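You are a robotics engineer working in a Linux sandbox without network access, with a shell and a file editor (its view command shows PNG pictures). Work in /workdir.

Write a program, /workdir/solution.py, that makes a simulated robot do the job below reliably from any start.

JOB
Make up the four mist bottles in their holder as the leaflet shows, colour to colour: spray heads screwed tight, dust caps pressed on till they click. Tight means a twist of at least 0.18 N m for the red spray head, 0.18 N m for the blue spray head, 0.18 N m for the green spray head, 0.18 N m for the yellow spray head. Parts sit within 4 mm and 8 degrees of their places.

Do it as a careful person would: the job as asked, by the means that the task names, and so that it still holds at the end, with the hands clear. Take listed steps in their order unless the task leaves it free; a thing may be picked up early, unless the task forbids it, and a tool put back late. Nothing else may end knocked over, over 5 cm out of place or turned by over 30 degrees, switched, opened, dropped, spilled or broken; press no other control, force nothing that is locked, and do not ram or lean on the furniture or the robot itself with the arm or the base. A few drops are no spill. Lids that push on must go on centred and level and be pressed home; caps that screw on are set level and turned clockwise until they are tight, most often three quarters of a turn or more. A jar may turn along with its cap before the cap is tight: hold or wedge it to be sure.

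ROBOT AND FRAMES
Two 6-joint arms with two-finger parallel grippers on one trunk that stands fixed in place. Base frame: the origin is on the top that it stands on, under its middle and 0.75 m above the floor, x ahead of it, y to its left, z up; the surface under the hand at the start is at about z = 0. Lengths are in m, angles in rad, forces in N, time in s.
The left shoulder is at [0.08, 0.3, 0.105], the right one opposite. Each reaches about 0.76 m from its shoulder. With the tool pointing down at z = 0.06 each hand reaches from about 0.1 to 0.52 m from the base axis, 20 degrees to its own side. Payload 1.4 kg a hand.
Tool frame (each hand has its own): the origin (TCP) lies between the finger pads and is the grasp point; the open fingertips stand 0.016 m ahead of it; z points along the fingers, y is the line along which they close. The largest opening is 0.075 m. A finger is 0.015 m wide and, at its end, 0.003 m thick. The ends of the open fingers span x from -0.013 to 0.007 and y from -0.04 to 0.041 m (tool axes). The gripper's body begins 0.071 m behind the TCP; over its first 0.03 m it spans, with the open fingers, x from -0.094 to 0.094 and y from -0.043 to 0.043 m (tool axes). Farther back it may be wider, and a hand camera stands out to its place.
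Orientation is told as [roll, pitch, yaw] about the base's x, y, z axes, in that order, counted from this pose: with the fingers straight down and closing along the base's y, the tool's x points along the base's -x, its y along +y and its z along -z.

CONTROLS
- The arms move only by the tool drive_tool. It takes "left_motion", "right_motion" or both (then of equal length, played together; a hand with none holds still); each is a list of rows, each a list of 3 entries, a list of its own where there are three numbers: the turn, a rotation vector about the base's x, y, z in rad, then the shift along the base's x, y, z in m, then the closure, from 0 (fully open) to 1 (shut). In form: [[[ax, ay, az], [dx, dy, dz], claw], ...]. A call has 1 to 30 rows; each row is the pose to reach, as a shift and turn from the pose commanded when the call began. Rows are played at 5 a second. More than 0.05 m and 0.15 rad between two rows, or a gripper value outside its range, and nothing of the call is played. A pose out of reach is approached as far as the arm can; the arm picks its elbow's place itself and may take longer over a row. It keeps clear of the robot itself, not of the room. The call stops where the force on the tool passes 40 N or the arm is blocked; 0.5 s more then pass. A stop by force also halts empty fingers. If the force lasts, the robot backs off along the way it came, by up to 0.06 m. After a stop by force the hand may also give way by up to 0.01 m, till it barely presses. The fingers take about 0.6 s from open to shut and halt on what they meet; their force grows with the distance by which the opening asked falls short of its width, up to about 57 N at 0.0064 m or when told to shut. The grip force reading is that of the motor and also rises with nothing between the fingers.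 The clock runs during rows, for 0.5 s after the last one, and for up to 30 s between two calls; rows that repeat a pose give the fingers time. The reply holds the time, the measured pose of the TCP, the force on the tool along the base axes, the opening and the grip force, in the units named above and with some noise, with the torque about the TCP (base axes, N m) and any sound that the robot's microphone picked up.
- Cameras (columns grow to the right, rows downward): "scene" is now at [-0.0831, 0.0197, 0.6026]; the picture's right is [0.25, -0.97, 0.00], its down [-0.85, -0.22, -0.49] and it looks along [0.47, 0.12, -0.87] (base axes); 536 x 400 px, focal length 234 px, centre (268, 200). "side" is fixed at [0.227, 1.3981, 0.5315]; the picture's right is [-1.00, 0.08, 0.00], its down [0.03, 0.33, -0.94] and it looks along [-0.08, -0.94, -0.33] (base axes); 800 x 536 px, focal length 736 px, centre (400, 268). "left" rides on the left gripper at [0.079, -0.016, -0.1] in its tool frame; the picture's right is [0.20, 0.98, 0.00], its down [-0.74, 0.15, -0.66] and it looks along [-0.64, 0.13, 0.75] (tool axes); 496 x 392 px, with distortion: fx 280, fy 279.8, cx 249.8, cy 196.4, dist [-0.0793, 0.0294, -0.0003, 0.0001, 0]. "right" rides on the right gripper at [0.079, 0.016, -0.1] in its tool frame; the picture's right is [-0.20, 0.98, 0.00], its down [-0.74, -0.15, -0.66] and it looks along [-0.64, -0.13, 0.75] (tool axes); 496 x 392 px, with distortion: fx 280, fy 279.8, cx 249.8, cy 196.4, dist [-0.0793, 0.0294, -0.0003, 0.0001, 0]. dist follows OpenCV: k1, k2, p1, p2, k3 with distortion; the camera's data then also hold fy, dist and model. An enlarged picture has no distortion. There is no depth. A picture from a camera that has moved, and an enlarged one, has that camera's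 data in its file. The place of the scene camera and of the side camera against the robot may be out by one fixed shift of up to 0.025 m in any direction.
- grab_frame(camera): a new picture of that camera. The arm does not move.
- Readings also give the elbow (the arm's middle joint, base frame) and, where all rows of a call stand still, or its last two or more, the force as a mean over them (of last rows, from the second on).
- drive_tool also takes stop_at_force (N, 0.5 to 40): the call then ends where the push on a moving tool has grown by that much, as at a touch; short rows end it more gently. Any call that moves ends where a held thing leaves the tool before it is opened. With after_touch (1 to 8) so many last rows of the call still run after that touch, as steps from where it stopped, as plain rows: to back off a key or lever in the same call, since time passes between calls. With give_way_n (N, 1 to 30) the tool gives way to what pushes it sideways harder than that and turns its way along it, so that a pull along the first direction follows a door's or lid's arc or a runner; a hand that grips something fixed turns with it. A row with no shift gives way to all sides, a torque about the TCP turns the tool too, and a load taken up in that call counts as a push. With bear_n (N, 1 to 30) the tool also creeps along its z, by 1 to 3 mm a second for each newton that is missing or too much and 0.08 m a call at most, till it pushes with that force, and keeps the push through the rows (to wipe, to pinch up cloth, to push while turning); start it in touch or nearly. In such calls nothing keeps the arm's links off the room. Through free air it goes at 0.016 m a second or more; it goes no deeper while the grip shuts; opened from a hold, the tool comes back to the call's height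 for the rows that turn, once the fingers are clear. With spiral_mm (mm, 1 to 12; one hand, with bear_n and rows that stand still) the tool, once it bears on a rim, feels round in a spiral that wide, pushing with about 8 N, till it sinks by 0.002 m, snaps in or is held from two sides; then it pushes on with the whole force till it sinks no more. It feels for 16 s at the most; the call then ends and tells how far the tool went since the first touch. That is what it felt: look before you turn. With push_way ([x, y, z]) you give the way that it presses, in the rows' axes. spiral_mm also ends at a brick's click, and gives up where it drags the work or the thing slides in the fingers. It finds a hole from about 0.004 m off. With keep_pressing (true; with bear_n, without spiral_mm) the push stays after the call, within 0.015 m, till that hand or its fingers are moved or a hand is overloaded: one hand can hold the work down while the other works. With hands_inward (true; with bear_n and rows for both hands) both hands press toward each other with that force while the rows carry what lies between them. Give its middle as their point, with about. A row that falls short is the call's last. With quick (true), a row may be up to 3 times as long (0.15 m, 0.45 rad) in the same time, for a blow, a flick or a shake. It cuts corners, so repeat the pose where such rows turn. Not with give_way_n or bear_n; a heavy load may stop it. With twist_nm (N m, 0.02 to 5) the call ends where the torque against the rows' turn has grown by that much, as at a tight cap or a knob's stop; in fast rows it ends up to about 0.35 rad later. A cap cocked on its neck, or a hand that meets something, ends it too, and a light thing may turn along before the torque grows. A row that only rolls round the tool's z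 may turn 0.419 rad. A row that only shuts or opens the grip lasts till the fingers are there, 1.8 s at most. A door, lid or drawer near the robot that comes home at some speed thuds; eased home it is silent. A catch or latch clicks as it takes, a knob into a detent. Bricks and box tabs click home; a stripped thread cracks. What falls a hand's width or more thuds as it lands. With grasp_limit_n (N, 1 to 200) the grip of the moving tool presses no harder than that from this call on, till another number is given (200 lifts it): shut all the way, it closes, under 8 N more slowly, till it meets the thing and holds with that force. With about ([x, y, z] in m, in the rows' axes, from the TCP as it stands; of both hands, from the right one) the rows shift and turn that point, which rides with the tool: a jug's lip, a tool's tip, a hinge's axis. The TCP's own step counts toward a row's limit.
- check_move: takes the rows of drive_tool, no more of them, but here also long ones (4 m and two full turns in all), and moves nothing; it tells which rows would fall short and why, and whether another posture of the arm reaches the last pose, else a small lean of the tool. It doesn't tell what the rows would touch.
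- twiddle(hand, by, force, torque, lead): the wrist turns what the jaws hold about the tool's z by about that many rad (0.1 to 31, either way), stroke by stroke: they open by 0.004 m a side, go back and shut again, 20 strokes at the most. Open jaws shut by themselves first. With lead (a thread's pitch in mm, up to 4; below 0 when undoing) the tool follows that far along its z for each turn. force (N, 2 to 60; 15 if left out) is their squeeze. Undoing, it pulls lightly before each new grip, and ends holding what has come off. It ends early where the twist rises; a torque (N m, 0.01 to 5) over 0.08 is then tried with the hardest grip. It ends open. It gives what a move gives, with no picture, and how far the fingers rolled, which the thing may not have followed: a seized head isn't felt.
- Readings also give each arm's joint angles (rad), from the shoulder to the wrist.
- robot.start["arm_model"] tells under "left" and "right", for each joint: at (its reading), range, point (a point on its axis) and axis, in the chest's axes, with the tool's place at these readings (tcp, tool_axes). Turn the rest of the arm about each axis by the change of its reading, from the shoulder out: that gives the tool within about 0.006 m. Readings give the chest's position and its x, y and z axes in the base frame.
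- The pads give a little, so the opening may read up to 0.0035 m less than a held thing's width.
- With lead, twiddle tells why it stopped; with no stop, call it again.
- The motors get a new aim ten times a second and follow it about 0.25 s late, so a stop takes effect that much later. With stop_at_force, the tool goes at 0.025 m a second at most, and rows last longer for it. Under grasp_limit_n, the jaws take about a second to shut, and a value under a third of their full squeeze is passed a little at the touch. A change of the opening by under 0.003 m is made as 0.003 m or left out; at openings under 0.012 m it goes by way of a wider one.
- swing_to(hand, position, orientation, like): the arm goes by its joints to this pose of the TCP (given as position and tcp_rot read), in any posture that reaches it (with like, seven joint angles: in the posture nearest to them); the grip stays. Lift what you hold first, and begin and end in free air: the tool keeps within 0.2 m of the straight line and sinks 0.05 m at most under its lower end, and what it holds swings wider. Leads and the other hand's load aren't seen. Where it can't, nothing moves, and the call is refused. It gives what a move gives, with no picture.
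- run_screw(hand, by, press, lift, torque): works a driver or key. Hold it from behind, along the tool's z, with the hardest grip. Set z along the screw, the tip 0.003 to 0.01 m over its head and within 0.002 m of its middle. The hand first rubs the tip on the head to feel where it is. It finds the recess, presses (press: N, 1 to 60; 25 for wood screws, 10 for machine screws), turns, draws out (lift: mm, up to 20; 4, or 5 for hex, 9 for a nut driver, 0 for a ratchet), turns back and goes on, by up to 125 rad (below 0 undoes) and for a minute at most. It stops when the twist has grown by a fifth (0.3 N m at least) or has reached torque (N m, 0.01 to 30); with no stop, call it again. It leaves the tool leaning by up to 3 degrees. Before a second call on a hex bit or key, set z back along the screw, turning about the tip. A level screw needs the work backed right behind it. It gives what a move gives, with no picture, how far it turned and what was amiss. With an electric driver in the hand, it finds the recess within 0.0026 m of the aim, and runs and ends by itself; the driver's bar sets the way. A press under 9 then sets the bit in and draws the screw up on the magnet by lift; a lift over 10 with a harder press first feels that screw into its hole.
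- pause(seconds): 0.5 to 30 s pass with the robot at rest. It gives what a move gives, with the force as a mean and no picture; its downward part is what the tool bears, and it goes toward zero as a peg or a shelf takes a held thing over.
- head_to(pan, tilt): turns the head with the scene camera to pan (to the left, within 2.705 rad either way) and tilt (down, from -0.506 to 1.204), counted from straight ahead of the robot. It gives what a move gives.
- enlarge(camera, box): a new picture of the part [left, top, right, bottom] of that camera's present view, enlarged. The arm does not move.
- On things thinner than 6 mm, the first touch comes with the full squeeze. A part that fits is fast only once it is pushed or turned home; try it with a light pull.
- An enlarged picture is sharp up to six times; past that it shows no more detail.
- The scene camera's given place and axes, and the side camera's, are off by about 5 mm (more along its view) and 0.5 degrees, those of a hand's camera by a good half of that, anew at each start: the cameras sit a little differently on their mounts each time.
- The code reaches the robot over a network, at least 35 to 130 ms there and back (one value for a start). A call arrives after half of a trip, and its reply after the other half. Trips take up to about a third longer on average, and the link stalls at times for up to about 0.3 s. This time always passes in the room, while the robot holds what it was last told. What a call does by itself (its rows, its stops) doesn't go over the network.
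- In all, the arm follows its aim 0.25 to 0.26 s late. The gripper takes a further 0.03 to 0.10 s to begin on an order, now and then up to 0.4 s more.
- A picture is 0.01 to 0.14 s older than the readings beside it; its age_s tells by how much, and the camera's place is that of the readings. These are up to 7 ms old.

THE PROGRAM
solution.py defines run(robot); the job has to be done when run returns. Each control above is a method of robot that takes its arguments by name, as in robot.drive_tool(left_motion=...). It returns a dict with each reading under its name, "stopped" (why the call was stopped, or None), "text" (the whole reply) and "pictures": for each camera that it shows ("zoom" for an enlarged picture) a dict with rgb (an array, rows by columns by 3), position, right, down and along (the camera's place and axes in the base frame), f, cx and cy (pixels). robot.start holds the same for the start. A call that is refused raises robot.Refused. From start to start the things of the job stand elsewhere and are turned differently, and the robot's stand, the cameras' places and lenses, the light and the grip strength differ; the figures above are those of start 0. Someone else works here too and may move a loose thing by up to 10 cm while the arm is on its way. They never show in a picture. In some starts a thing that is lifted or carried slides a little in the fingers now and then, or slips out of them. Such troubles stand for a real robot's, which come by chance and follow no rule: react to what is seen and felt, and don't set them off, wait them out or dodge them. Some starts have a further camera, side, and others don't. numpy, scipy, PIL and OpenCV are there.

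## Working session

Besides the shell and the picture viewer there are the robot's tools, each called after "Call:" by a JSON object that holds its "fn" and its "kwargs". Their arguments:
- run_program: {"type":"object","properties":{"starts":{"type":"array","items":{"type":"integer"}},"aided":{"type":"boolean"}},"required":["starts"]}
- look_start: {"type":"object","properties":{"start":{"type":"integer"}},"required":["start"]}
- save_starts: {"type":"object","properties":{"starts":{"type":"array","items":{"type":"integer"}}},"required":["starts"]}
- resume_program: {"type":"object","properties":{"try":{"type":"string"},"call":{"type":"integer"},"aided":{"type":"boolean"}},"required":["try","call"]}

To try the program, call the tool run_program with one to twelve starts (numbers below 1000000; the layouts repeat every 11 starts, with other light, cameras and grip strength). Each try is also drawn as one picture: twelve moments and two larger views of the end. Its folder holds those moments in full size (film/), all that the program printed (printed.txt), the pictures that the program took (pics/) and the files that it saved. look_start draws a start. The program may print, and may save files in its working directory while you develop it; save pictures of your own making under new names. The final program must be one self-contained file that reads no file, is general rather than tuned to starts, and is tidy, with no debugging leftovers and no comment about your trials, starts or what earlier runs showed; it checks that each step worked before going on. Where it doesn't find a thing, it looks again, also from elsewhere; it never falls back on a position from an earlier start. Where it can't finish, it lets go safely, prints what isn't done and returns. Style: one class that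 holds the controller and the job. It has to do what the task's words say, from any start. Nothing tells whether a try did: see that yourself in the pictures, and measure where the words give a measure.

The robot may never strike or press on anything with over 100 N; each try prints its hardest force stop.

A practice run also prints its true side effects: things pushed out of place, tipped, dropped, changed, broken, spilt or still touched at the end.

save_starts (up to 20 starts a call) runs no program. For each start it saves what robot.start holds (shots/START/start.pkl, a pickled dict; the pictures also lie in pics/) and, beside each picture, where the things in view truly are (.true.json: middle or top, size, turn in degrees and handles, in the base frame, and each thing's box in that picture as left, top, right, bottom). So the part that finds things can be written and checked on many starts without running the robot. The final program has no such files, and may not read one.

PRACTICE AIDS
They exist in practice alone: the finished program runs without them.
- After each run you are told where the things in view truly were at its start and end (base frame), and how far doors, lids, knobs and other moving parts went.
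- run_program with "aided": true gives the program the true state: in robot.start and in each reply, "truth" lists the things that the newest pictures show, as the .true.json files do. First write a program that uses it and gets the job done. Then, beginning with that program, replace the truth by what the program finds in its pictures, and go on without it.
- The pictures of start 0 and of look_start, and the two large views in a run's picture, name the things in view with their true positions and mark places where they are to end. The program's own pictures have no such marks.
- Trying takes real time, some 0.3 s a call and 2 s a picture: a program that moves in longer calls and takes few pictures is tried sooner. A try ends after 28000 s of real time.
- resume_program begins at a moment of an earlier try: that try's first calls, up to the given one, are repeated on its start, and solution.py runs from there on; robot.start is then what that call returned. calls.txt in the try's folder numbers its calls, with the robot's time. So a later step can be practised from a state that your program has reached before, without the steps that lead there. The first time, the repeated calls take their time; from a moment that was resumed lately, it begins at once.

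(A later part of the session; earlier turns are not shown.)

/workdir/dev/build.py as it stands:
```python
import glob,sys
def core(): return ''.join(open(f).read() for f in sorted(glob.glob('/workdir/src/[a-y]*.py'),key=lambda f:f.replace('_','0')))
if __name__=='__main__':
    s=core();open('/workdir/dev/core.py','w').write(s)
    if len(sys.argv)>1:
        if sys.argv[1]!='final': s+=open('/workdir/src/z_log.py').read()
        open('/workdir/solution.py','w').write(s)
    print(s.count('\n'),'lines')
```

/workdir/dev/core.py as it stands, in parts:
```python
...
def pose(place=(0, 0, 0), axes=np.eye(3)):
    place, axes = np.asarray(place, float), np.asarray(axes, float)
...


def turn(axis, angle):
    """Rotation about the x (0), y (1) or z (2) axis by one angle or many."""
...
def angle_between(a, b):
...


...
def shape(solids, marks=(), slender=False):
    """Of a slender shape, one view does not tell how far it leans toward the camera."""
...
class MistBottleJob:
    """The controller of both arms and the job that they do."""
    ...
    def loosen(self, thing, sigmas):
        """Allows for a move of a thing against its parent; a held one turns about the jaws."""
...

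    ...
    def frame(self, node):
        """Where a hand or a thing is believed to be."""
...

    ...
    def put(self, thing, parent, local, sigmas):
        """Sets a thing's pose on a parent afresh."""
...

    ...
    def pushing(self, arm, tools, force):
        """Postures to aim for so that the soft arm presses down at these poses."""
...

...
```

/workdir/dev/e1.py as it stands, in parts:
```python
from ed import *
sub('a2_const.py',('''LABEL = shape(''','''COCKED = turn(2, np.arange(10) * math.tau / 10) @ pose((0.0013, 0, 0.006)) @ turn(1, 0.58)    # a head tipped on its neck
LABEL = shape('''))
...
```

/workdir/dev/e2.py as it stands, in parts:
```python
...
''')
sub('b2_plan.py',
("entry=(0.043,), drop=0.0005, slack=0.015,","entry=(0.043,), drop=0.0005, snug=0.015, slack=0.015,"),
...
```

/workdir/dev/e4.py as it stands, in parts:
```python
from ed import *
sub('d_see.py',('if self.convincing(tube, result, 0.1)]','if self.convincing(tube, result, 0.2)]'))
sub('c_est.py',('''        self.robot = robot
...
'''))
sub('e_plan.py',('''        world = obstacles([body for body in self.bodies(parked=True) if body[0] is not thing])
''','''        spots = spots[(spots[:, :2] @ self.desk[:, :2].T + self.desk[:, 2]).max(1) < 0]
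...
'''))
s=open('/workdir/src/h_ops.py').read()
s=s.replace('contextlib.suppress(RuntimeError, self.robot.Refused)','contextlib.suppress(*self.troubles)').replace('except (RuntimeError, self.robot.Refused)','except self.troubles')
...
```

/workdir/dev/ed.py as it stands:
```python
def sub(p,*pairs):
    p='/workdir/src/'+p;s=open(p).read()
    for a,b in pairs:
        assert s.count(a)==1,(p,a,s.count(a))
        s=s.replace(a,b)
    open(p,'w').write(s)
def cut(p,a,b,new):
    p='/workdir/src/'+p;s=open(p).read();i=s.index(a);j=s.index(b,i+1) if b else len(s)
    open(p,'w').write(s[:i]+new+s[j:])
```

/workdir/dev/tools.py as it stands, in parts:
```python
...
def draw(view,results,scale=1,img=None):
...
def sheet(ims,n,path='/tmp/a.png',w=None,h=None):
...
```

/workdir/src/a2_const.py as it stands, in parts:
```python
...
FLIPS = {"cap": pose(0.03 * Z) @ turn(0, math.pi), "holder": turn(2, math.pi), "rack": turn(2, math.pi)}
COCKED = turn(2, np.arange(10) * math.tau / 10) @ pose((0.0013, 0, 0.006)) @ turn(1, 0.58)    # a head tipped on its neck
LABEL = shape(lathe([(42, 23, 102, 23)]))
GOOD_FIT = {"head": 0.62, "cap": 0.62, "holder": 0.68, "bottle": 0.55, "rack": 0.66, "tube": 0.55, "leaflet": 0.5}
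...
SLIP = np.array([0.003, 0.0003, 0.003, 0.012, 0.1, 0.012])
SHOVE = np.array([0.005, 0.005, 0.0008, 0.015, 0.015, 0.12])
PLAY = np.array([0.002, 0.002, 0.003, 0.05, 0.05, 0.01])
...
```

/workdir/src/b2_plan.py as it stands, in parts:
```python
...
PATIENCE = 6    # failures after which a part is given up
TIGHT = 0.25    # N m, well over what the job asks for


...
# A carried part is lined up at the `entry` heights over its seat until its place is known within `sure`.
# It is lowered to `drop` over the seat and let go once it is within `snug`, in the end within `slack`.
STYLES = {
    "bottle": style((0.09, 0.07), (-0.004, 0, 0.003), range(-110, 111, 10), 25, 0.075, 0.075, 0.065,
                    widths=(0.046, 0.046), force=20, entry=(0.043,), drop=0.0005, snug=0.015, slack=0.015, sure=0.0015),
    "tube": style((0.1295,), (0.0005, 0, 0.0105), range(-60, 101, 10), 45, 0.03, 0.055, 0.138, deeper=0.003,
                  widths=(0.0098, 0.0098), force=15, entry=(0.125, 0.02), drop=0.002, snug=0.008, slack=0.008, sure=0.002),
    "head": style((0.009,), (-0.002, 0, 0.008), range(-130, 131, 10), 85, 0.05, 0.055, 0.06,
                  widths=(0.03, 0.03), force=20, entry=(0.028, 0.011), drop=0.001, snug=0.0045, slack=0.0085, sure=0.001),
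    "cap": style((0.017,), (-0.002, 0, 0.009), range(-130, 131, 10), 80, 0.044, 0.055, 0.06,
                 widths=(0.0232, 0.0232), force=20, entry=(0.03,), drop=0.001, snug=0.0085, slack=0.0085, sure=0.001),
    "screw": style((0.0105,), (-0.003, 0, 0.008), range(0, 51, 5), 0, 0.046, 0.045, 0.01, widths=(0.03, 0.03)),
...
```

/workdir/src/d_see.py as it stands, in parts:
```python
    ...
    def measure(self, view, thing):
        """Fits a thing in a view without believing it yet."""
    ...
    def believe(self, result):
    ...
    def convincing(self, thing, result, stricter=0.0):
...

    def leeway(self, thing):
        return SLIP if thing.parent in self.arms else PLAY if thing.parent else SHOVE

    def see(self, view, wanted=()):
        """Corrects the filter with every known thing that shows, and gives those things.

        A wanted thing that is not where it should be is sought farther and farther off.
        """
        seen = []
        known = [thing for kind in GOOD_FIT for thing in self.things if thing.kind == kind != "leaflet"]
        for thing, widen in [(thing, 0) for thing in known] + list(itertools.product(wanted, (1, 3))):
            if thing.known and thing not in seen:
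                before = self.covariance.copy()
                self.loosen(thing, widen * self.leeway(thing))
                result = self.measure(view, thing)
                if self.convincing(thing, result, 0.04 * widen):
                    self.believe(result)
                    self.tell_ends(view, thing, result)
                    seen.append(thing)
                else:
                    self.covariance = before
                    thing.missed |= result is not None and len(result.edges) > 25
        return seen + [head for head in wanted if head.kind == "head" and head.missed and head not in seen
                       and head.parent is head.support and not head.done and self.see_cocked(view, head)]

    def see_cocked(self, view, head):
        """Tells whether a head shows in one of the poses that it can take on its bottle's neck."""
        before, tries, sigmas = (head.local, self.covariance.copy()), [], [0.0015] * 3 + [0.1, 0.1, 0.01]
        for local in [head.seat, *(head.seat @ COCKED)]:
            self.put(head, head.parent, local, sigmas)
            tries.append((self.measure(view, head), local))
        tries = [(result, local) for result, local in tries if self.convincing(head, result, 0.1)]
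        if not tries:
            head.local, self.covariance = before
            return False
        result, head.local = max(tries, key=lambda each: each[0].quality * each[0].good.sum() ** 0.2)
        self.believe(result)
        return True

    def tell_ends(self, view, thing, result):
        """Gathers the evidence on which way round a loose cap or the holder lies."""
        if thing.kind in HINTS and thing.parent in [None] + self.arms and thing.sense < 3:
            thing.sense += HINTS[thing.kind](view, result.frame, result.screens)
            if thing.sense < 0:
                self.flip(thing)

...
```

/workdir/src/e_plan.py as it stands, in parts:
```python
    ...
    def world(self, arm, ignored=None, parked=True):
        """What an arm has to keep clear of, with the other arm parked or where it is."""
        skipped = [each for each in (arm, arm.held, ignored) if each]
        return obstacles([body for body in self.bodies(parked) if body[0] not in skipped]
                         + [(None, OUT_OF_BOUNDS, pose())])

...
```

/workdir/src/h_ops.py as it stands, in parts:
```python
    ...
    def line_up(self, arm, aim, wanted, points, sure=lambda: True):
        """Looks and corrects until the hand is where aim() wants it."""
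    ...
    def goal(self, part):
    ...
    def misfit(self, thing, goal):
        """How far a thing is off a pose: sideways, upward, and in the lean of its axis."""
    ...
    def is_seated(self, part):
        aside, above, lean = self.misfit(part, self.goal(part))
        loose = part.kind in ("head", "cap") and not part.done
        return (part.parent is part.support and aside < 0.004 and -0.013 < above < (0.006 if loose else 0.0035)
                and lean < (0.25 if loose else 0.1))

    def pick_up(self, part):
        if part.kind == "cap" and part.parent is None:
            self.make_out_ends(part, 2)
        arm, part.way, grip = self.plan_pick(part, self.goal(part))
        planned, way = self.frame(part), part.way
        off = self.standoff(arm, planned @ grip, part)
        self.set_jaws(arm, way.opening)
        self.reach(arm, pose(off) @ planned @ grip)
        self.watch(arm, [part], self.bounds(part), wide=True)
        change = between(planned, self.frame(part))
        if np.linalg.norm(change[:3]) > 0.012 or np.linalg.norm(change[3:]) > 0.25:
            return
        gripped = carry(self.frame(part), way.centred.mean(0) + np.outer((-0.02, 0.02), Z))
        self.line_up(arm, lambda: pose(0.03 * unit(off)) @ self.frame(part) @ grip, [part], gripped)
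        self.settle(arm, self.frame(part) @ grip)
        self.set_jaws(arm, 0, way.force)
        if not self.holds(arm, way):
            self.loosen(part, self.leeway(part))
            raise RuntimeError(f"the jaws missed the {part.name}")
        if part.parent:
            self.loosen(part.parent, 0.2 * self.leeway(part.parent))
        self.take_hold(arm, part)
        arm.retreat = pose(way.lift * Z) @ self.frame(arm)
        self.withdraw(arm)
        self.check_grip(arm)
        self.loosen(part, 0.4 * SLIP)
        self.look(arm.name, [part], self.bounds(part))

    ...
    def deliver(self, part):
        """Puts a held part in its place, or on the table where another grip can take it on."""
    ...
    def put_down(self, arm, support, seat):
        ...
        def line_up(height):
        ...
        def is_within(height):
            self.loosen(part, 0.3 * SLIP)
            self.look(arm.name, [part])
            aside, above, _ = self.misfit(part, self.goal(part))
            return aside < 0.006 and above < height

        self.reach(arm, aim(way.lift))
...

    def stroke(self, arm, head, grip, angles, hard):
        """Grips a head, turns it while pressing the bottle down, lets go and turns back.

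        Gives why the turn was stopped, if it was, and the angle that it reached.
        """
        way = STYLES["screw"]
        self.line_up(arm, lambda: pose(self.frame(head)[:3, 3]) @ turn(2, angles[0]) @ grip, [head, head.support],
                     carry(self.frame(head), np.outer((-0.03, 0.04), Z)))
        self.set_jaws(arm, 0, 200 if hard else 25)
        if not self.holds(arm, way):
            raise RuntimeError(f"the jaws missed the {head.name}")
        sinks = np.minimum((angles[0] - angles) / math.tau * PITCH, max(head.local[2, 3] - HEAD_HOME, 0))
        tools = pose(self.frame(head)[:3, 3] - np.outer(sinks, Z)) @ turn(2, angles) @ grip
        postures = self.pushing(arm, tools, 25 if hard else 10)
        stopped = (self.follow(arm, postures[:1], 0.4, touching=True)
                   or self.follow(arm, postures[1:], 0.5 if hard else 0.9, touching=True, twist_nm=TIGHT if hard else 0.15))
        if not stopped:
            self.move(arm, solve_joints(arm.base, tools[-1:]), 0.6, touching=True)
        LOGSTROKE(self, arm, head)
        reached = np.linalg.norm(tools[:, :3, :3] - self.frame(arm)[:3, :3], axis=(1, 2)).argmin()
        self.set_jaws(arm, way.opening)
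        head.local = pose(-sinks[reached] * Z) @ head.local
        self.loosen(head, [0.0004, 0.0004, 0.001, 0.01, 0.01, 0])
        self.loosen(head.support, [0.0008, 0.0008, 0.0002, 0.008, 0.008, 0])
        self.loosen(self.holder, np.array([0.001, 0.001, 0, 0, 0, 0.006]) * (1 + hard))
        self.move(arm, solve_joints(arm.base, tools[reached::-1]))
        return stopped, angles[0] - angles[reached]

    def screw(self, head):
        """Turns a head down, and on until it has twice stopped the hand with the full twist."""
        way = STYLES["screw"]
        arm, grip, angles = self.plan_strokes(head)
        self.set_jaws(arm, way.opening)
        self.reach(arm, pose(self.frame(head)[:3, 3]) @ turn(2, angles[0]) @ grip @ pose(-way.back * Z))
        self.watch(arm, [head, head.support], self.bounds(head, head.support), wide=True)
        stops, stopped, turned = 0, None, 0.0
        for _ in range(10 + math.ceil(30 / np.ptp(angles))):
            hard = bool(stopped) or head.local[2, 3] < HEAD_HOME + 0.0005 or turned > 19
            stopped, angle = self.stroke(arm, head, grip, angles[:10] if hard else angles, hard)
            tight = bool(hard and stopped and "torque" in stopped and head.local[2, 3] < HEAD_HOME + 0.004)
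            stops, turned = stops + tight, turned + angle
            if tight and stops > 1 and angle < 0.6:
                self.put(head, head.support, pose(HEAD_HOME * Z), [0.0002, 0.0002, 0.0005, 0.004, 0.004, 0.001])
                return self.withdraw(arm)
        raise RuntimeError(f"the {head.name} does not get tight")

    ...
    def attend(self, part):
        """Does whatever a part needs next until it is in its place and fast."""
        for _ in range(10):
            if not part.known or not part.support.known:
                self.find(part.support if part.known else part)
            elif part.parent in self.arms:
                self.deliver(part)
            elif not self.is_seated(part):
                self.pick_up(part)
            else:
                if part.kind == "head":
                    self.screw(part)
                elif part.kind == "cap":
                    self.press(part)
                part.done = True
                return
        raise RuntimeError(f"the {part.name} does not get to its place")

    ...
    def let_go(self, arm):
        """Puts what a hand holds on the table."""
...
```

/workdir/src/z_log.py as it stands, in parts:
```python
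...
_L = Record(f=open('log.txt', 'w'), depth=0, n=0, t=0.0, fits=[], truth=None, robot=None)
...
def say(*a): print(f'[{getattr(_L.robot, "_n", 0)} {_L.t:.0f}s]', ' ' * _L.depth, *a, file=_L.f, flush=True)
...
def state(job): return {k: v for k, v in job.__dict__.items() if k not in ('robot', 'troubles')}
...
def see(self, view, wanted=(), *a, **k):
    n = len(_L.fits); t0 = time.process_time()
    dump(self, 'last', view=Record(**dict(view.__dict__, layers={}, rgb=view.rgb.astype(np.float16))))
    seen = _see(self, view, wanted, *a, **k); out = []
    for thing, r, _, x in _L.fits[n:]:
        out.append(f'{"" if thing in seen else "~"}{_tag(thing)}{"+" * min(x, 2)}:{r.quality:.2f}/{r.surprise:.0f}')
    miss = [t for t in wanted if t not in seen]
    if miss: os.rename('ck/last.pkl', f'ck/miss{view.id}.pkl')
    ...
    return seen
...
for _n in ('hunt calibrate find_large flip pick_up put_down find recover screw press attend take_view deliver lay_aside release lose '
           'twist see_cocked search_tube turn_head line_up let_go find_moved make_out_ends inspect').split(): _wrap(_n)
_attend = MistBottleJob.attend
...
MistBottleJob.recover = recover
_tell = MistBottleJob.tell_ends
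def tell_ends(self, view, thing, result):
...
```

View /tmp/a.png

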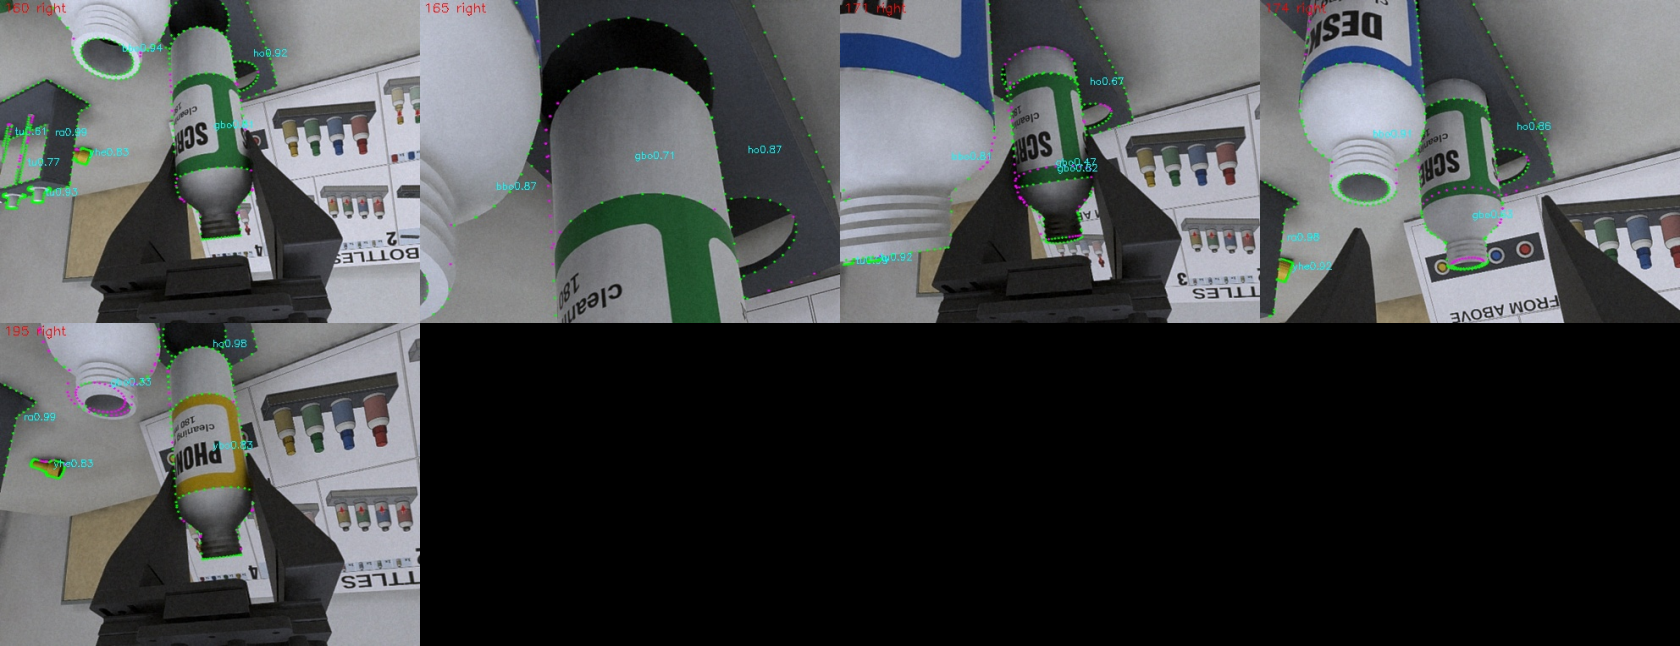

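```bash
cd /workdir/dev; grep -n "inspect" ../runs/044_start78/log.txt | head; awk '/inspect/{f=1} f{print; n++} n>24{exit}' ../runs/044_start78/log.txt | cut -c1-210 | sed 's/   */ /g'; grep -h "^\[16[2-9][0-9]\|^\[17" ../runs/044_start78/log.txt | grep "attend\|pick_up\|deliver \|release\|screw\|gap 0.02\|put_down \|let_go" | sed 's/   */ /g' | cut -c1-90 | head -24
```

```text
2122:[1601 2382s]  inspect
2363:[1714 2541s]  inspect
[1601 2382s] inspect
[1601 2382s] route right [0.0, -0.9, 2.0, -0.2, 0.0, 0.0] 1 legs cpu 0.0
[1603 2386s] see#1603 scene f1252 0.3s rhe:0.95/3 bhe:0.89/24 rca:0.67/1 bca:0.63/6 ~ho:0.57/13 rbo:0.35/3 bbo:0.93/9 ~gbo:0.95/36 ~tu:0.09/1 rbo+:0.92/8 | rbo E[-2.2 -0.6 0.6] 3d rhe E[-8.9 13. 0.4] 10d r
[1603 2386s] misfit red mist bottle [ 174.6 -212.8 5.5]
[1603 2386s] -> 0.006806 0.001584 0.1118 cpu 0.0
[1603 2386s] misfit red spray head [ 169.3 -202.1 135.8]
[1603 2386s] -> 0.01454 -0.008332 0.1715 cpu 0.0
[1603 2386s] misfit red dust cap [ 162.3 -187.5 147.4]
[1603 2386s] -> 0.001922 -0.001818 0.0781 cpu 0.0
[1604 2386s] see#1604 scene f1200 0.3s ~rhe:0.09/2 bhe:0.95/3 ~ghe:0.15/1 ~rca:0.04/1 bca:0.74/1 gca:0.73/21 ~ho:0.22/2 rbo:0.92/1 bbo:0.95/1 ~gbo:0.92/35 ~tu:0.40/5 | bbo E[-1.1 -0.7 -0.4] 1d bhe E[-0.7 -1.4
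[1604 2386s] misfit blue mist bottle [ 247.1 -190.3 5.1]
[1604 2386s] -> 0.0004248 1.58e-06 0.003976 cpu 0.0
[1604 2386s] misfit blue spray head [ 248.1 -191.2 134.1]
[1604 2386s] -> 0.0001046 -0.008444 0.007479 cpu 0.0
[1604 2386s] misfit blue dust cap [ 248.3 -191.4 145.7]
[1604 2386s] -> 0.0008766 -0.00202 0.008702 cpu 0.0
[1605 2386s] see#1605 scene f1279 0.3s ~rhe:0.11/2 bhe:0.95/2 ghe:0.74/80 ~rca:0.04/1 bca:0.72/0 gca:0.72/2 ~ho:0.16/5 bbo:0.96/1 gbo:0.92/39 ~tu:0.08/0 gbo+:0.93/1 ghe+:0.93/1 | gbo E[-1.9 -0.7 0.7] 0d ghe 
[1605 2386s] misfit green mist bottle [ 319.7 -167.9 4.8]
[1605 2386s] -> 0.002243 0.00133 0.00912 cpu 0.0
[1605 2386s] misfit green spray head [ 320.1 -170.8 135.2]
[1605 2386s] -> 0.001042 -0.007796 0.04903 cpu 0.0
[1605 2386s] misfit green dust cap [ 319.2 -170.7 147.4]
[1605 2386s] -> 0.003479 0.001287 0.06324 cpu 0.0
[1605 2386s] attend red mist bottle
[1605 2386s] misfit red mist bottle [ 174.5 -212.8 5.4]
[171 236s] release right bottle holder [38. 0. 5.] [0.0, 0.0, 0.0, 0.02, 0.02, 0.0]
[174 240s] attend yellow mist bottle
[174 240s] pick_up yellow mist bottle
[1622 2410s] deliver red mist bottle
[1622 2410s] put_down left bottle holder [-114. 0. 5.]
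[1622 2410s] !! put_down RuntimeError('the left arm finds no clear way')
[1622 2410s] !! deliver RuntimeError('the left arm finds no clear way')
[1622 2410s] !! attend RuntimeError('the left arm finds no clear way')
[1624 2418s] attend red mist bottle
[1624 2418s] deliver red mist bottle
[1635 2438s] release left None [312.7 192.5 23. ] [0.0, 0.0, 0.0, 0.01, 0.01, 0.06]
[1638 2441s] pick_up red mist bottle
[1655 2459s] deliver red mist bottle
[1655 2459s] put_down left bottle holder [-114. 0. 5.]
[1676 2488s] release left bottle holder [-114. 0. 5.] [0.0, 0.0, 0.0, 0.02, 0.02, 0.0]
[1679 2491s] attend red spray head
[1679 2491s] pick_up red spray head
[1704 2525s] gap 0.0293 17.0
[1706 2526s] deliver red spray head
[1706 2526s] !! deliver RuntimeError('the red spray head cannot be brought to its place')
[1706 2526s] !! attend RuntimeError('the red spray head cannot be brought to its place')
[1707 2528s] attend red spray head
[1707 2528s] deliver red spray head
[1707 2528s] !! deliver RuntimeError('the red spray head cannot be brought to its place')
```

```bash
cd /workdir/dev; python ov.py 3 78:1603-1605; grep "see#160[3-5]" ../runs/044_start78/log.txt | cut -d'|' -f2;  grep -o "see#[0-9]* [a-z]*\|~\?rbo+*:[0-9./]*\|~\?ho+*:[0-9./]*" ../runs/044_start78/log.txt | tr '\n' ' ' | sed 's/see#/\n/g' | grep "rbo" | awk '$1>1380 && $1<1604' | tr '\n' ';' | cut -c1-1500
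```

```text
 rbo E[-2.2 -0.6  0.6] 3d rhe E[-8.9 13.   0.4] 10d rca E[-8.3 13.6  0.1] 17d 
 bbo E[-1.1 -0.7 -0.4] 1d bhe E[-0.7 -1.4  0.7] 1d bca E[-1.1 -0.9 -0.3] 1d 
 gbo E[-1.9 -0.7  0.7] 0d ghe E[-2.9 -0.7  2.4] 3d gca E[-4.6 -3.9  4.6] 5d 
1416 left ho:0.68/2 ~rbo:0.04/0 ;1432 scene ~rbo:0.27/3 ;1435 left ~rbo:0.15/0 ;1439 left ~rbo:0.28/7 ;1445 left ~rbo:0.33/9 ;1452 left ~rbo:0.31/17 ;1456 left ~rbo:0.44/2 ;1463 right ho:0.75/16 ~rbo:0.30/4 ;1506 right ~rbo:0.76/1 ;1603 scene ~ho:0.57/13 rbo:0.35/3 rbo+:0.92/8 ;
```

View /tmp/a.png

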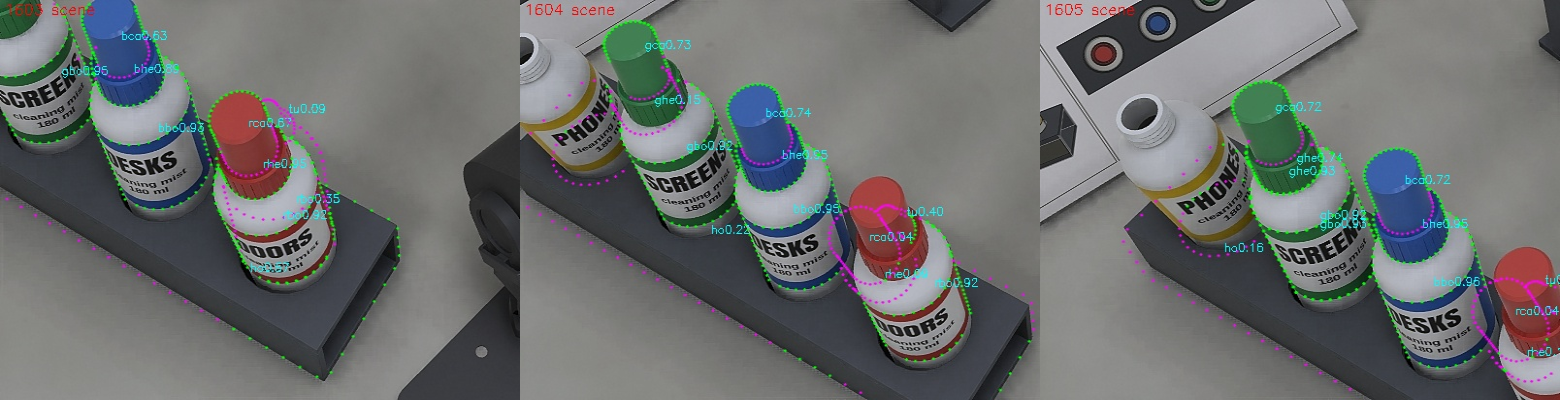

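```bash
cd /workdir/dev; export PYTHONPATH=$PYTHONPATH:/workdir/dev:/workdir; cat > e5.py <<'EOF'
from ed import *
sub('a2_const.py',('''COCKED = turn(2, np.arange(10) * math.tau / 10) @ pose((0.0013, 0, 0.006)) @ turn(1, 0.58)    # a head tipped on its neck
''','''# The ways, counted from its seat, in which a head can hang on a neck and a bottle can lean in a hole.
TIPPED = {kind: [pose(), *(turn(2, angle) @ tip for tip in tips for angle in np.arange(10) * math.tau / 10)]
          for kind, tips in (("head", [pose((0.0013, 0, 0.006)) @ turn(1, 0.58)]),
                             ("bottle", [pose(0.031 * Z) @ turn(1, lean) @ pose((0.02 * lean - 0.031) * Z)
                                         for lean in (0.13, 0.28)]))}
'''))
cut('d_see.py','''    def leeway(self''','''    def tell_ends''','''    def leeway(self, thing):
        if thing.done and thing.kind != "bottle":
            return np.zeros(6)
        return SLIP if thing.parent in self.arms else PLAY if thing.parent else SHOVE

    def see(self, view, wanted=()):
        """Corrects the filter with every known thing that shows, and gives those things.

        A wanted thing that is not where it should be is sought farther and farther off.
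        """
        known = [thing for kind in GOOD_FIT for thing in self.things if thing.known and thing.kind == kind != "leaflet"]
        seen = []
        for part in sorted(known, key=lambda part: part.kind):
            if part.kind in TIPPED and part.parent is part.support and self.leeway(part).any():
                self.check_tipped(view, part, 0.8 if part in wanted else 0.6)
        for widen in (0, 1, 3):
            count = len(seen)
            for thing in known:
                if thing not in seen and (not widen or thing in wanted) and self.spot(view, thing, widen, seen):
                    seen.append(thing)
            if widen and len(seen) > count:
                seen += [thing for thing in known if thing not in seen and self.spot(view, thing, 0, seen)]
        return seen

    def spot(self, view, thing, widen, seen):
        """Believes a thing's fit if it is good, allowing for some leeway in all that carries it and is not seen."""
        before, carrier = self.covariance.copy(), thing
        while carrier and carrier not in seen + self.arms:
            self.loosen(carrier, widen * self.leeway(carrier))
            carrier = carrier.parent
        result = self.measure(view, thing)
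        if not self.convincing(thing, result, 0.04 * widen):
            self.covariance = before
            thing.missed |= result is not None and len(result.edges) > 25
            return False
        self.believe(result)
        self.tell_ends(view, thing, result)
        return True

    def check_tipped(self, view, part, enough):
        """Where a seated part fits poorly and another pose on its seat fits much better, takes that."""
        result = self.measure(view, part)
        if result is None or len(result.edges) < 25 or result.quality > enough:
            return
        best, kept = max(result.quality + 0.1, 0.75), (part.local, self.covariance.copy(), part.done)
        for tip in TIPPED[part.kind]:
            self.put(part, part.parent, part.seat @ tip, np.array([1, 1, 1, 60, 60, 1]) * 0.001)
            self.loosen(part, [0.001] * 3 + [0.08, 0.08, 0] if part.kind == "head" else np.zeros(6))
            result = self.measure(view, part)
            if self.convincing(part, result) and result.good.sum() > 20 and result.quality > best:
                best, kept = result.quality, (part.local, self.covariance.copy(), False)
        part.local, self.covariance, part.done = kept

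''')
sub('b2_plan.py',
("drop=0.0005, snug=0.015, slack=0.015,","drop=0.0005, snug=0.006, slack=0.015, lean=0.07,"),
("snug=0.008, slack=0.008,","snug=0.008, slack=0.008, lean=0.1,"),
("snug=0.0045, slack=0.0085,","snug=0.0045, slack=0.0085, lean=0.25,"),
("snug=0.0085, slack=0.0085,","snug=0.0085, slack=0.0085, lean=0.25,"),
("in the end within `slack`.","in the end within `slack`,\n# and no more than `lean` off the upright."))
sub('h_ops.py',
('''            aside, above, _ = self.misfit(part, self.goal(part))
            return aside < 0.006 and above < height
''','''            aside, above, lean = self.misfit(part, self.goal(part))
            return aside < 0.006 and above < height and lean < way.lean
'''),
('''                and lean < (0.25 if loose else 0.1))''','''                and lean < STYLES[part.kind].lean)'''),
('def stroke(self, arm, head, grip, angles, hard):','def stroke(self, arm, head, grip, angles, push):'),
('''        way = STYLES["screw"]
        self.line_up(arm, lambda: pose(self.frame(head)''','''        way, hard = STYLES["screw"], push > LIGHT_PUSH
        self.line_up(arm, lambda: pose(self.frame(head)'''),
('''self.pushing(arm, tools, 25 if hard else 10)''','''self.pushing(arm, tools, push)
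        twist = np.clip(0.01 * push, *TIGHT) if hard else 0.15'''),
('''0.5 if hard else 0.9, touching=True, twist_nm=TIGHT if hard else 0.15))''','''0.5 if hard else 0.9, touching=True, twist_nm=float(twist)))'''),
('''stops, stopped, turned = 0, None, 0.0''','''stops, stopped, turned, push = 0, None, 0.0, HARD_PUSH'''),
('''angles[:10] if hard else angles, hard)
''','''angles[:10] if hard else angles, push if hard else LIGHT_PUSH)
            if hard and stopped and "torque" not in stopped:
                push = max(0.87 * push, 17)
'''),
('''            elif part.parent in self.arms:
                self.deliver(part)
''','''            elif part.support is not self.holder and not part.support.done:
                return self.let_go(part.parent) if part.parent in self.arms else None
            elif part.parent in self.arms:
                self.deliver(part)
'''),
('''                part.done = True
                return
''','''                part.done = True
                return None
'''))
sub('b2_plan.py',('''TIGHT = 0.25    # N m, well over what the job asks for
''','''TIGHT = 0.21, 0.25    # N m, both over what the job asks for
LIGHT_PUSH, HARD_PUSH = 10, 25    # N on a head, so that its bottle does not turn along
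'''))
sub('e_plan.py',('''        skipped = [each for each in (arm, arm.held, ignored) if each]
''','''        skipped = [each for each in (arm, arm.held, ignored) if each]
        skipped += [part for stack in self.stacks for part in stack if arm.held is stack[0] and part.done]
'''))
sub('z_log.py',("'twist see_cocked search_tube","'twist search_tube"),
("_tell = MistBottleJob.tell_ends","""_tipped = MistBottleJob.check_tipped
def check_tipped(self, view, part, *a):
    n = len(_L.fits); l = part.local; _tipped(self, view, part, *a); q = [f[1].quality for f in _L.fits[n:]]; del _L.fits[n:]
    if part.local is not l: say('TIPPED', part.name, f'{q[0]:.2f}->{max(q):.2f}', f'{math.degrees(angle_between(part.local[:3, 2], Z)):.0f}')
MistBottleJob.check_tipped = check_tipped
_tell = MistBottleJob.tell_ends"""))
EOF
python e5.py; python build.py; cat > t20.py <<'EOF'
from tools import *
import sys
ims=[]
for f in sorted(glob.glob('/workdir/runs/032_start*/ck/miss*.pkl')+glob.glob('/workdir/runs/044_start*/ck/miss*.pkl')+glob.glob('/workdir/runs/044_start*/ck/last.pkl')):
    job=state(f);v=job.view
    v.arm=next((a for a in job.arms if a.name==v.name),None)
    w=[h for h in job.heads+job.bottles if h.known and h.parent is h.support and not h.done];T=[];ct=job.check_tipped
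    def c(view,p,e):
        l=p.local;ct(view,p,e)
        if p.local is not l:T.append(p)
    job.check_tipped=c
    t0=time.time();s=job.see(v,w);dt=time.time()-t0
    for h in set(map(id,T+[x for x in w if x not in s and x.missed])):
        h=next(t for t in job.things if id(t)==h);a=job.misfit(h,job.goal(h));r=job.measure(v,h)
        print(f.split('/')[3][-2:],f.split('/')[-1][:-4],v.name[0],h.name[0]+h.kind,'seen' if h in s else '-',f'{a[0]*1e3:.0f} {a[1]*1e3:.0f} {math.degrees(a[2]):.0f}',r and round(r.quality,2),f'{dt:.1f}s',end=' | ')
        if r and h.kind=='bottle':
            im=draw(v,[(f.split('/')[3][-2:]+f.split('/')[-1][4:-4],r)]);ims.append(cv2.resize(im,(330,254),interpolation=cv2.INTER_AREA))
sheet(ims,5)
EOF
python t20.py
```

```text
2110 lines
66 miss1059 r yhead seen 13 2 32 0.9 1.0s | 67 miss1275 l yhead seen 13 2 33 0.87 0.6s | 67 miss1276 s yhead seen 13 2 33 0.9 0.5s | 67 miss1278 r yhead seen 13 2 34 0.88 0.6s | 67 miss769 r bhead seen 7 4 19 0.87 0.8s | 70 miss529 l rhead seen 13 2 34 0.86 0.5s | 70 miss530 s rhead - 0 0 0 0.0 0.4s | 72 miss1169 s ghead seen 13 2 32 0.92 0.5s | 72 miss1300 s ghead seen 13 2 32 0.92 0.5s | 72 miss917 r ghead seen 12 2 32 0.89 0.6s | 72 miss962 r ghead seen 14 2 34 0.88 0.6s | 72 miss963 s ghead seen 14 2 35 0.9 0.6s | 72 miss965 l ghead seen 13 2 33 0.9 0.8s | 73 miss1062 s bhead seen 14 2 35 0.93 0.5s | 73 miss1198 s bhead seen 13 1 35 0.95 0.6s | 73 miss640 l bhead seen 14 2 35 0.96 1.1s | 73 miss641 s bhead seen 14 1 36 0.96 0.7s | 73 miss643 r bhead seen 14 1 35 0.83 1.2s | 75 miss1011 l yhead - 1 1 0 0.54 0.6s | 75 miss1012 s yhead - 1 1 0 None 1.5s | 75 miss1029 l yhead - 0 1 0 0.55 0.6s | 75 miss1030 s yhead - 0 1 0 None 0.3s | 75 miss1049 l yhead - 0 1 0 0.55 0.6s | 75 miss1059 l yhead - 0 0 0 0.58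 0.6s | 75 miss1073 l yhead - 1 -1 1 0.56 0.6s | 75 miss1084 l yhead - 1 -2 1 0.57 0.6s | 75 miss1094 l yhead - 1 -3 1 0.57 0.6s | 75 miss1106 l yhead - 1 -4 1 0.57 0.6s | 75 miss1117 l yhead - 1 -5 2 0.58 0.6s | 75 miss1128 l yhead - 1 -5 2 0.58 0.7s | 75 miss1140 l yhead - 1 -6 2 0.59 0.7s | 75 miss1150 l yhead - 1 -7 3 0.56 0.7s | 75 miss1162 l yhead - 1 -8 3 0.58 0.7s | 75 miss1175 l yhead - 1 -9 4 0.57 0.7s | 75 miss1187 l yhead - 1 -8 4 0.59 0.7s | 75 miss1200 l yhead - 1 -8 4 0.58 0.7s | 78 miss1659 l rhead - 14 -6 10 0.09 0.4s | 78 miss1662 l rhead - 14 -7 10 None 0.2s | 78 miss1667 l rhead - 14 -6 10 None 0.2s | 78 miss212 r gbottle - 5 2 7 0.38 2.2s | 78 miss212 r ybottle seen 12 2 17 0.94 2.2s | 78 miss215 s gbottle seen 2 -0 0 0.95 1.7s | 78 miss215 s ybottle seen 13 4 17 0.94 1.7s | 78 miss218 l ybottle seen 12 3 17 0.9 1.2s | 78 miss225 s gbottle seen 3 2 1 0.95 1.1s | 78 miss225 s ybottle seen 13 4 17 0.97 1.1s | 78 miss318 s gbottle seen 1 -0 0 0.94 1.1s | 78 miss318 s ybottle seen 13 4 17 0.94 1.1s | 81 miss770 s gbottle seen 2 0 0 0.9 2.0s | 81 miss770 s rhead seen 4 -2 2 0.91 2.0s | 81 miss811 r rhead - 0 -9 2 None 0.3s | 81 miss819 r rhead - 0 -9 1 0.8 0.5s | 81 miss849 r rhead - 0 -9 1 None 0.3s | 
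```

```bash
cd /workdir/dev; cp /tmp/a.png /tmp/b.png; python ov.py 5 75:1011,1012,1049 81:770,819; python -c "
import cv2,numpy as np
a=cv2.imread('/tmp/a.png');b=cv2.imread('/tmp/b.png');cv2.imwrite('/tmp/a.png',np.vstack([b,a[:,:b.shape[1]]]))"; python lg.py 81 755-772 | cut -c1-220; python lg.py 75 1009-1014 | cut -c1-200
```

```text
755 see#755 right f262 0.4s rhe:0.97/3 bhe:0.94/0 yhe:0.64/7 ho:0.84/14 bbo:0.87/6 gbo:0.78/1 ybo:0.86/1 tu:0.84/1 tu:0.79/2 tu:0.91/1 | bhe E[-2.2 4.2 0.8] 1d bbo E[-2.5 4 -0.4] 0d 
759 left [0.2 0.1 -0.7] [0.1 -0.1 -0] F [0.9, -2.2, -0.4]
760 see#760 right f536 0.2s rhe:0.89/10 bhe:0.88/1 yhe:0.72/2 ~rbo:0.94/0 bbo:0.84/0 gbo:0.79/0 tu:0.88/7 | bhe E[-1.7 4.3 -0.3] 0d bbo E[-2.8 4 -0.4] 0d 
760 -> 0.0005818
760 -> 0.0005818
764 left [-0.5 0.6 -0.4] [-0.1 -0 0.2] F [-0.2, 1.8, 0.0]
768 left [-0.3 0.2 -2.4] [-0.4 0 0.2] F [1.3, -1.1, -0.2]
769 see#769 right f466 0.2s rhe:0.93/2 bhe:0.87/0 yhe:0.83/2 rbo:0.80/0 ~bbo:0.81/0 gbo:0.82/1 ~bbo+:0.83/1 ~bbo++:0.82/0 | bhe E[-2.6 4.6 0.4] 1d bbo E[-2.7 4.1 -0.4] 0d MISS
769 -> 0.0006334
770 see#770 scene f1345 0.2s ~rhe:0.06/1 bhe:0.12/1 ~rbo:0.20/2 ~gbo:0.48/19 tu:0.59/20 bhe+:0.83/21 | bhe E[3.8 1.7 -2.9] 1d bbo E[-1.5 3.1 -0.4] 1d MISS
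770 -> 0.00186
770 take_view left [0.27, 0.09, 0.16]
770 route left [-0.31, -0.66, 2.0, 1.19, 0.5, 0.06] 1 legs
772 see#772 left f903 0.2s rhe:0.81/4 bhe:0.88/2 ~rbo:0.89/3 bbo:0.71/2 tu:0.82/3 | bhe E[1 1.9 -0.4] 1d bbo E[-1.2 2.9 -0.4] 1d 
772 -> 0.0006675
1010 left [-0.2 -0.1 -0] [-0.2 -0.1 -0.3] F [-0.5, 1.2, 0.9]
1011 see_cocked left yellow spray head
1011 see#1011 left f444 0.5s ghe:0.81/1 ~yhe:0.54/1 ybo:0.86/2 ~yhe+:0.38/2 ~yhe++:0.45/1 ~yhe++:0.57/1 ~yhe++:0.16/4 ~yhe++:0.10/3 ~yhe++:0.19/5 ~yhe++:0.26/2 ~yhe++:0.11/1 ~yhe++:0.16/4 ~yhe++:
1012 see_cocked scene yellow spray head
1012 see#1012 scene f1242 0.3s ho:0.98/4 gbo:0.59/2 ybo:0.91/2 | yhe E[1.6 0.8 1.1] 0d MISS
1012 take_view right [0.07, 0.52, 0.14]
1012 lose yellow spray head
1012 !! line_up RuntimeError('the yellow spray head is not where it should be')
1012 !! stroke RuntimeError('the yellow spray head is not where it should be')
1012 !! screw RuntimeError('the yellow spray head is not where it should be')
1012 !! attend RuntimeError('the yellow spray head is not where it should be')
1012 recover
1014 left [-0.5 -0.2 1.5] [0.3 -0.1 0.2] F [-1.8, -2.2, -3.1]
1014 attend yellow spray head
1014 find yellow spray head
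1014 route left [0.0, -0.9, 2.0, -0.2, 0.0, 0.0] 2 legs cpu 0.1
```

View /tmp/a.png

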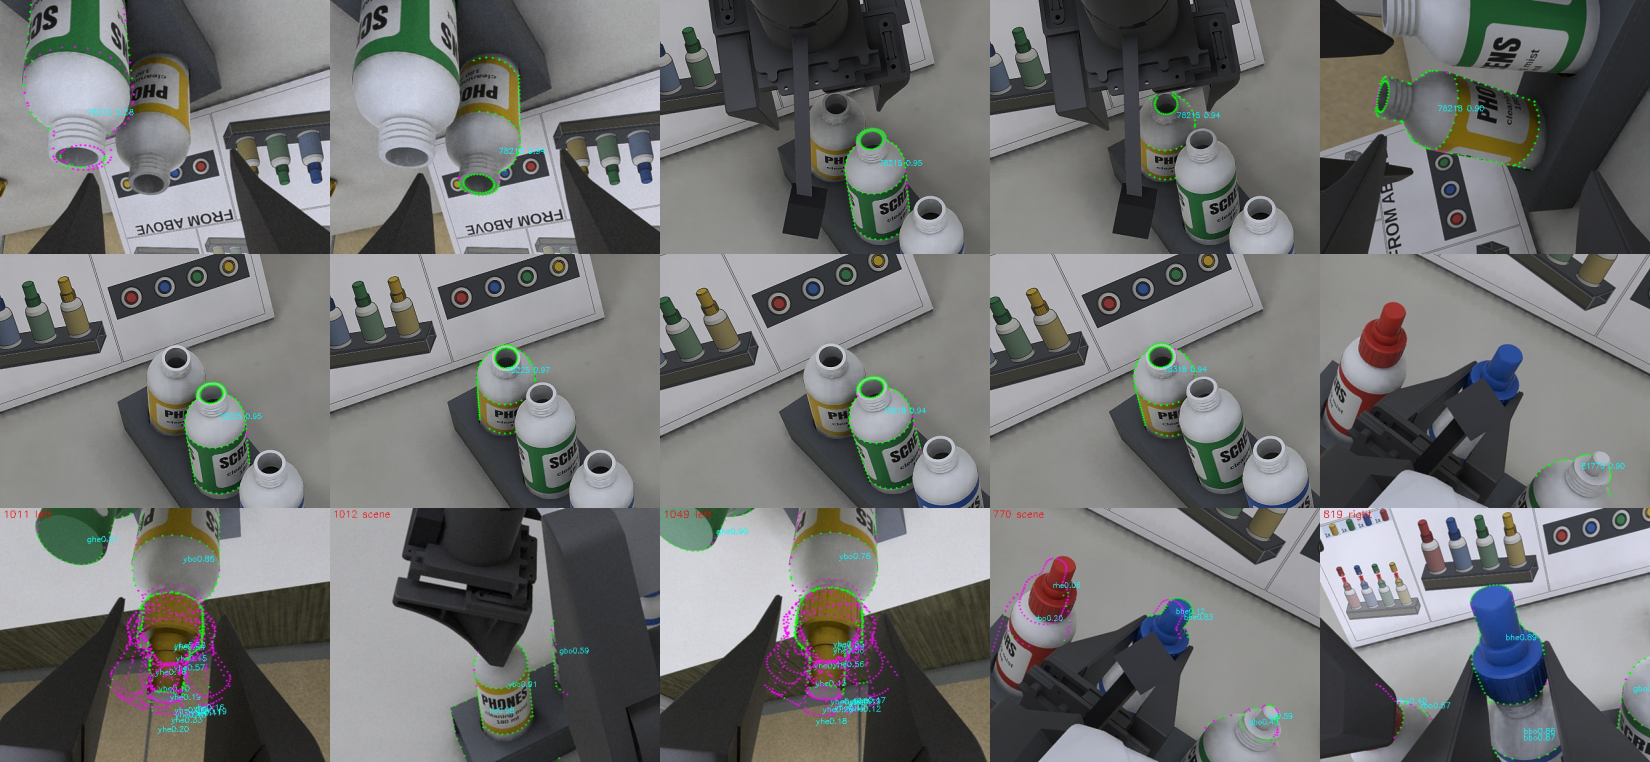

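```bash
cd /workdir/dev; export PYTHONPATH=$PYTHONPATH:/workdir/dev:/workdir; cat > e6.py <<'EOF'
from ed import *
cut('d_see.py','''    def see(self''','''    def tell_ends''','''    def see(self, view, wanted=()):
        """Corrects the filter with every known thing that shows, the clear ones first, and gives those things.

        A wanted thing that is not where it should be is sought farther and farther off.
        """
        known = [thing for kind in GOOD_FIT for thing in self.things if thing.known and thing.kind == kind != "leaflet"]
        seen = []

        def sweep(stricter=0.0):
            for each in known:
                self.spot(view, each, seen, stricter)

        sweep(0.2)
        for part in known[::-1]:
            if part.kind in TIPPED and part.parent is part.support and part not in seen and self.leeway(part).any():
                self.check_tipped(view, part, 0.8 if part in wanted else 0.6)
        sweep()
        for widen, thing in itertools.product((1, 3), sorted(wanted, key=lambda each: each.parent in self.arms)):
            if thing.known and self.spot(view, thing, seen, 0.04 * widen, widen):
                sweep()
        return seen

    def spot(self, view, thing, seen, stricter, widen=0):
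        """Adds a thing to those seen if it fits, allowing for some leeway in all that carries it and is not seen."""
        if thing in seen:
            return False
        before, carrier = self.covariance.copy(), thing
        while carrier and carrier not in seen + self.arms:
            self.loosen(carrier, widen * self.leeway(carrier))
            carrier = carrier.parent
        result = self.measure(view, thing)
        if not self.convincing(thing, result, stricter):
            self.covariance = before
            if result and len(result.edges) > 25 and not stricter:
                thing.missed |= not self.convincing(thing, result, -0.12)
            return False
        self.believe(result)
        self.tell_ends(view, thing, result)
        seen.append(thing)
        return True

    def check_tipped(self, view, part, enough):
        """Where a seated part fits poorly and another pose on its seat fits much better, takes that."""
        result = self.measure(view, part)
        if result is None or len(result.edges) < 25 or result.quality > enough:
            return
        best, kept = max(result.quality + 0.1, 0.75), (part.local, self.covariance.copy(), part.done)
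        for tip in TIPPED[part.kind]:
            self.put(part, part.parent, part.seat @ tip, [0.0015] * 3 + [0.1 if part.kind == "head" else 0.05] * 3)
            result = self.measure(view, part)
            if self.convincing(part, result) and result.good.sum() > 20 and result.quality > best:
                best, kept = result.quality, (part.local, self.covariance.copy(), False)
        part.local, self.covariance, part.done = kept

''')
sub('z_log.py',('''    for thing, r, _, x in _L.fits[n:]:
''','''    _L.fits[n:] = list({id(f[0]): f[:3] + (0,) for f in _L.fits[n:]}.values())
    for thing, r, _, x in _L.fits[n:]:
'''))
EOF
python e6.py; python build.py; python t20.py | tr '|' '\n' | grep -v "seen 1[234] [1-4] \(3[0-9]\|17\)" | tr '\n' '|'
```

```text
2116 lines
 67 miss769 r bhead seen 7 4 20 0.87 0.7s | 70 miss530 s rhead - 0 0 0 0.0 0.4s | 75 miss1012 s yhead - 1 1 0 None 1.8s | 75 miss1030 s yhead - 0 1 0 None 0.4s | 78 miss1659 l rhead - 14 -6 10 0.09 0.7s | 78 miss1662 l rhead - 14 -7 10 None 0.2s | 78 miss1667 l rhead - 14 -6 10 None 0.2s | 78 miss212 r gbottle seen 2 0 0 0.91 2.2s | 78 miss215 s gbottle seen 4 2 0 0.95 2.1s | 78 miss218 l ybottle seen 12 2 16 0.9 2.2s | 78 miss218 l gbottle seen 1 -1 1 0.88 2.2s | 78 miss225 s gbottle seen 4 2 0 0.95 1.2s | 78 miss318 s gbottle seen 3 2 0 0.95 1.3s | 81 miss770 s rhead seen 4 -3 2 0.92 3.4s | 81 miss811 r rhead - 0 -9 2 0.33 0.5s | 81 miss819 r rhead - 0 -9 1 0.8 0.6s | 81 miss849 r rhead - 0 -9 1 None 0.4s | |
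```

```bash
cd /workdir/dev; export PYTHONPATH=$PYTHONPATH:/workdir/dev:/workdir; cat > e7.py <<'EOF'
from ed import *
cut('d_see.py','''    def leeway(self''','''    def see(self''','''    def is_fast(self, part):
        """Tells whether a part cannot move on its support: it is finished, or a head that has been screwed part way."""
        if part.kind == "head" and part.parent is part.support and part.local[2, 3] < part.seat[2, 3] - 0.002:
            return True
        return part.done and part.kind != "bottle"

    def leeway(self, thing):
        return SLIP if thing.parent in self.arms else 0 * PLAY if self.is_fast(thing) else PLAY if thing.parent else SHOVE

''')
sub('d_see.py',("part not in seen and self.leeway(part).any():","part not in seen and not self.is_fast(part):"),
('''[0.0015] * 3 + [0.1 if part.kind == "head" else 0.05] * 3)''','''np.repeat((0.00075, 0.05), 3) * (2 if part.kind == "head" else 1))'''))
cut('h_ops.py','''        loose = part.kind in ("head", "cap")''','''    def pick_up''','''        highest = 0.006 if part.kind in ("head", "cap") else 0.0035
        return self.is_fast(part) or (part.parent is part.support and aside < 0.004 and -0.013 < above < highest
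                                      and lean < STYLES[part.kind].lean)

''')
EOF
python e7.py; python build.py; python t20.py | tr '|' '\n' | grep -v "seen 1[234] [1-4] \(3[0-9]\|17\)" | tr '\n' '|'; python rel.py 044 | tail -15 | cut -c1-250; grep -c "\] *twist" ../runs/044_*/log.txt | tr '\n' ' '
```

```text
2120 lines
 67 miss769 r bhead seen 7 4 20 0.87 0.7s | 70 miss530 s rhead - 0 0 0 0.0 0.4s | 75 miss1012 s yhead - 1 1 0 None 1.6s | 75 miss1030 s yhead - 0 1 0 None 0.3s | 78 miss1659 l rhead - 14 -6 10 0.09 0.5s | 78 miss1662 l rhead - 14 -7 10 None 0.3s | 78 miss1667 l rhead - 14 -6 10 None 0.3s | 78 miss212 r gbottle seen 3 1 0 0.9 1.7s | 78 miss215 s gbottle seen 2 -0 0 0.95 1.9s | 78 miss218 l gbottle seen 1 -1 1 0.87 2.1s | 78 miss225 s gbottle seen 4 3 0 0.95 1.1s | 78 miss318 s gbottle seen 1 -0 0 0.94 1.0s | 81 miss770 s gbottle seen 2 -0 1 0.78 2.3s | 81 miss811 r rhead - 0 -9 2 0.33 0.5s | 81 miss819 r rhead - 0 -9 1 0.8 0.6s | 81 miss849 r rhead - 0 -9 1 None 0.3s | |_start74
  438 r r head 1.2 -0.2 0.6  [-0.1 0.1 -2.6] [-0.1 |  E[-0.5 0.4 0.6] 0d 
../runs/044_start74/log.txt:9 ../runs/044_start75/log.txt:3 ../runs/044_start76/log.txt:8 ../runs/044_start77/log.txt:7 ../runs/044_start78/log.txt:2 ../runs/044_start79/log.txt:5 ../runs/044_start80/log.txt:2 ../runs/044_start81/log.txt:7 ../runs/044_start82/log.txt:5 ../runs/044_start83/log.txt:8 ../runs/044_start84/log.txt:5 Traceback (most recent call last):
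  File "/workdir/dev/rel.py", line 11, in <module>
    print(' ',n,m[1][0],m[2][0],'head' if m[4]=='129' else 'cap ',f'{mis[0]*1e3:.1f} {mis[1]*1e3:.1f} {mis[2]*57:.1f}',lefts[-1][:22],'|',re.sub(r'\s+',' ',after.split('|')[1])[4:])
                                                                                                                       ~~~~~^^^^
IndexError: list index out of range
```

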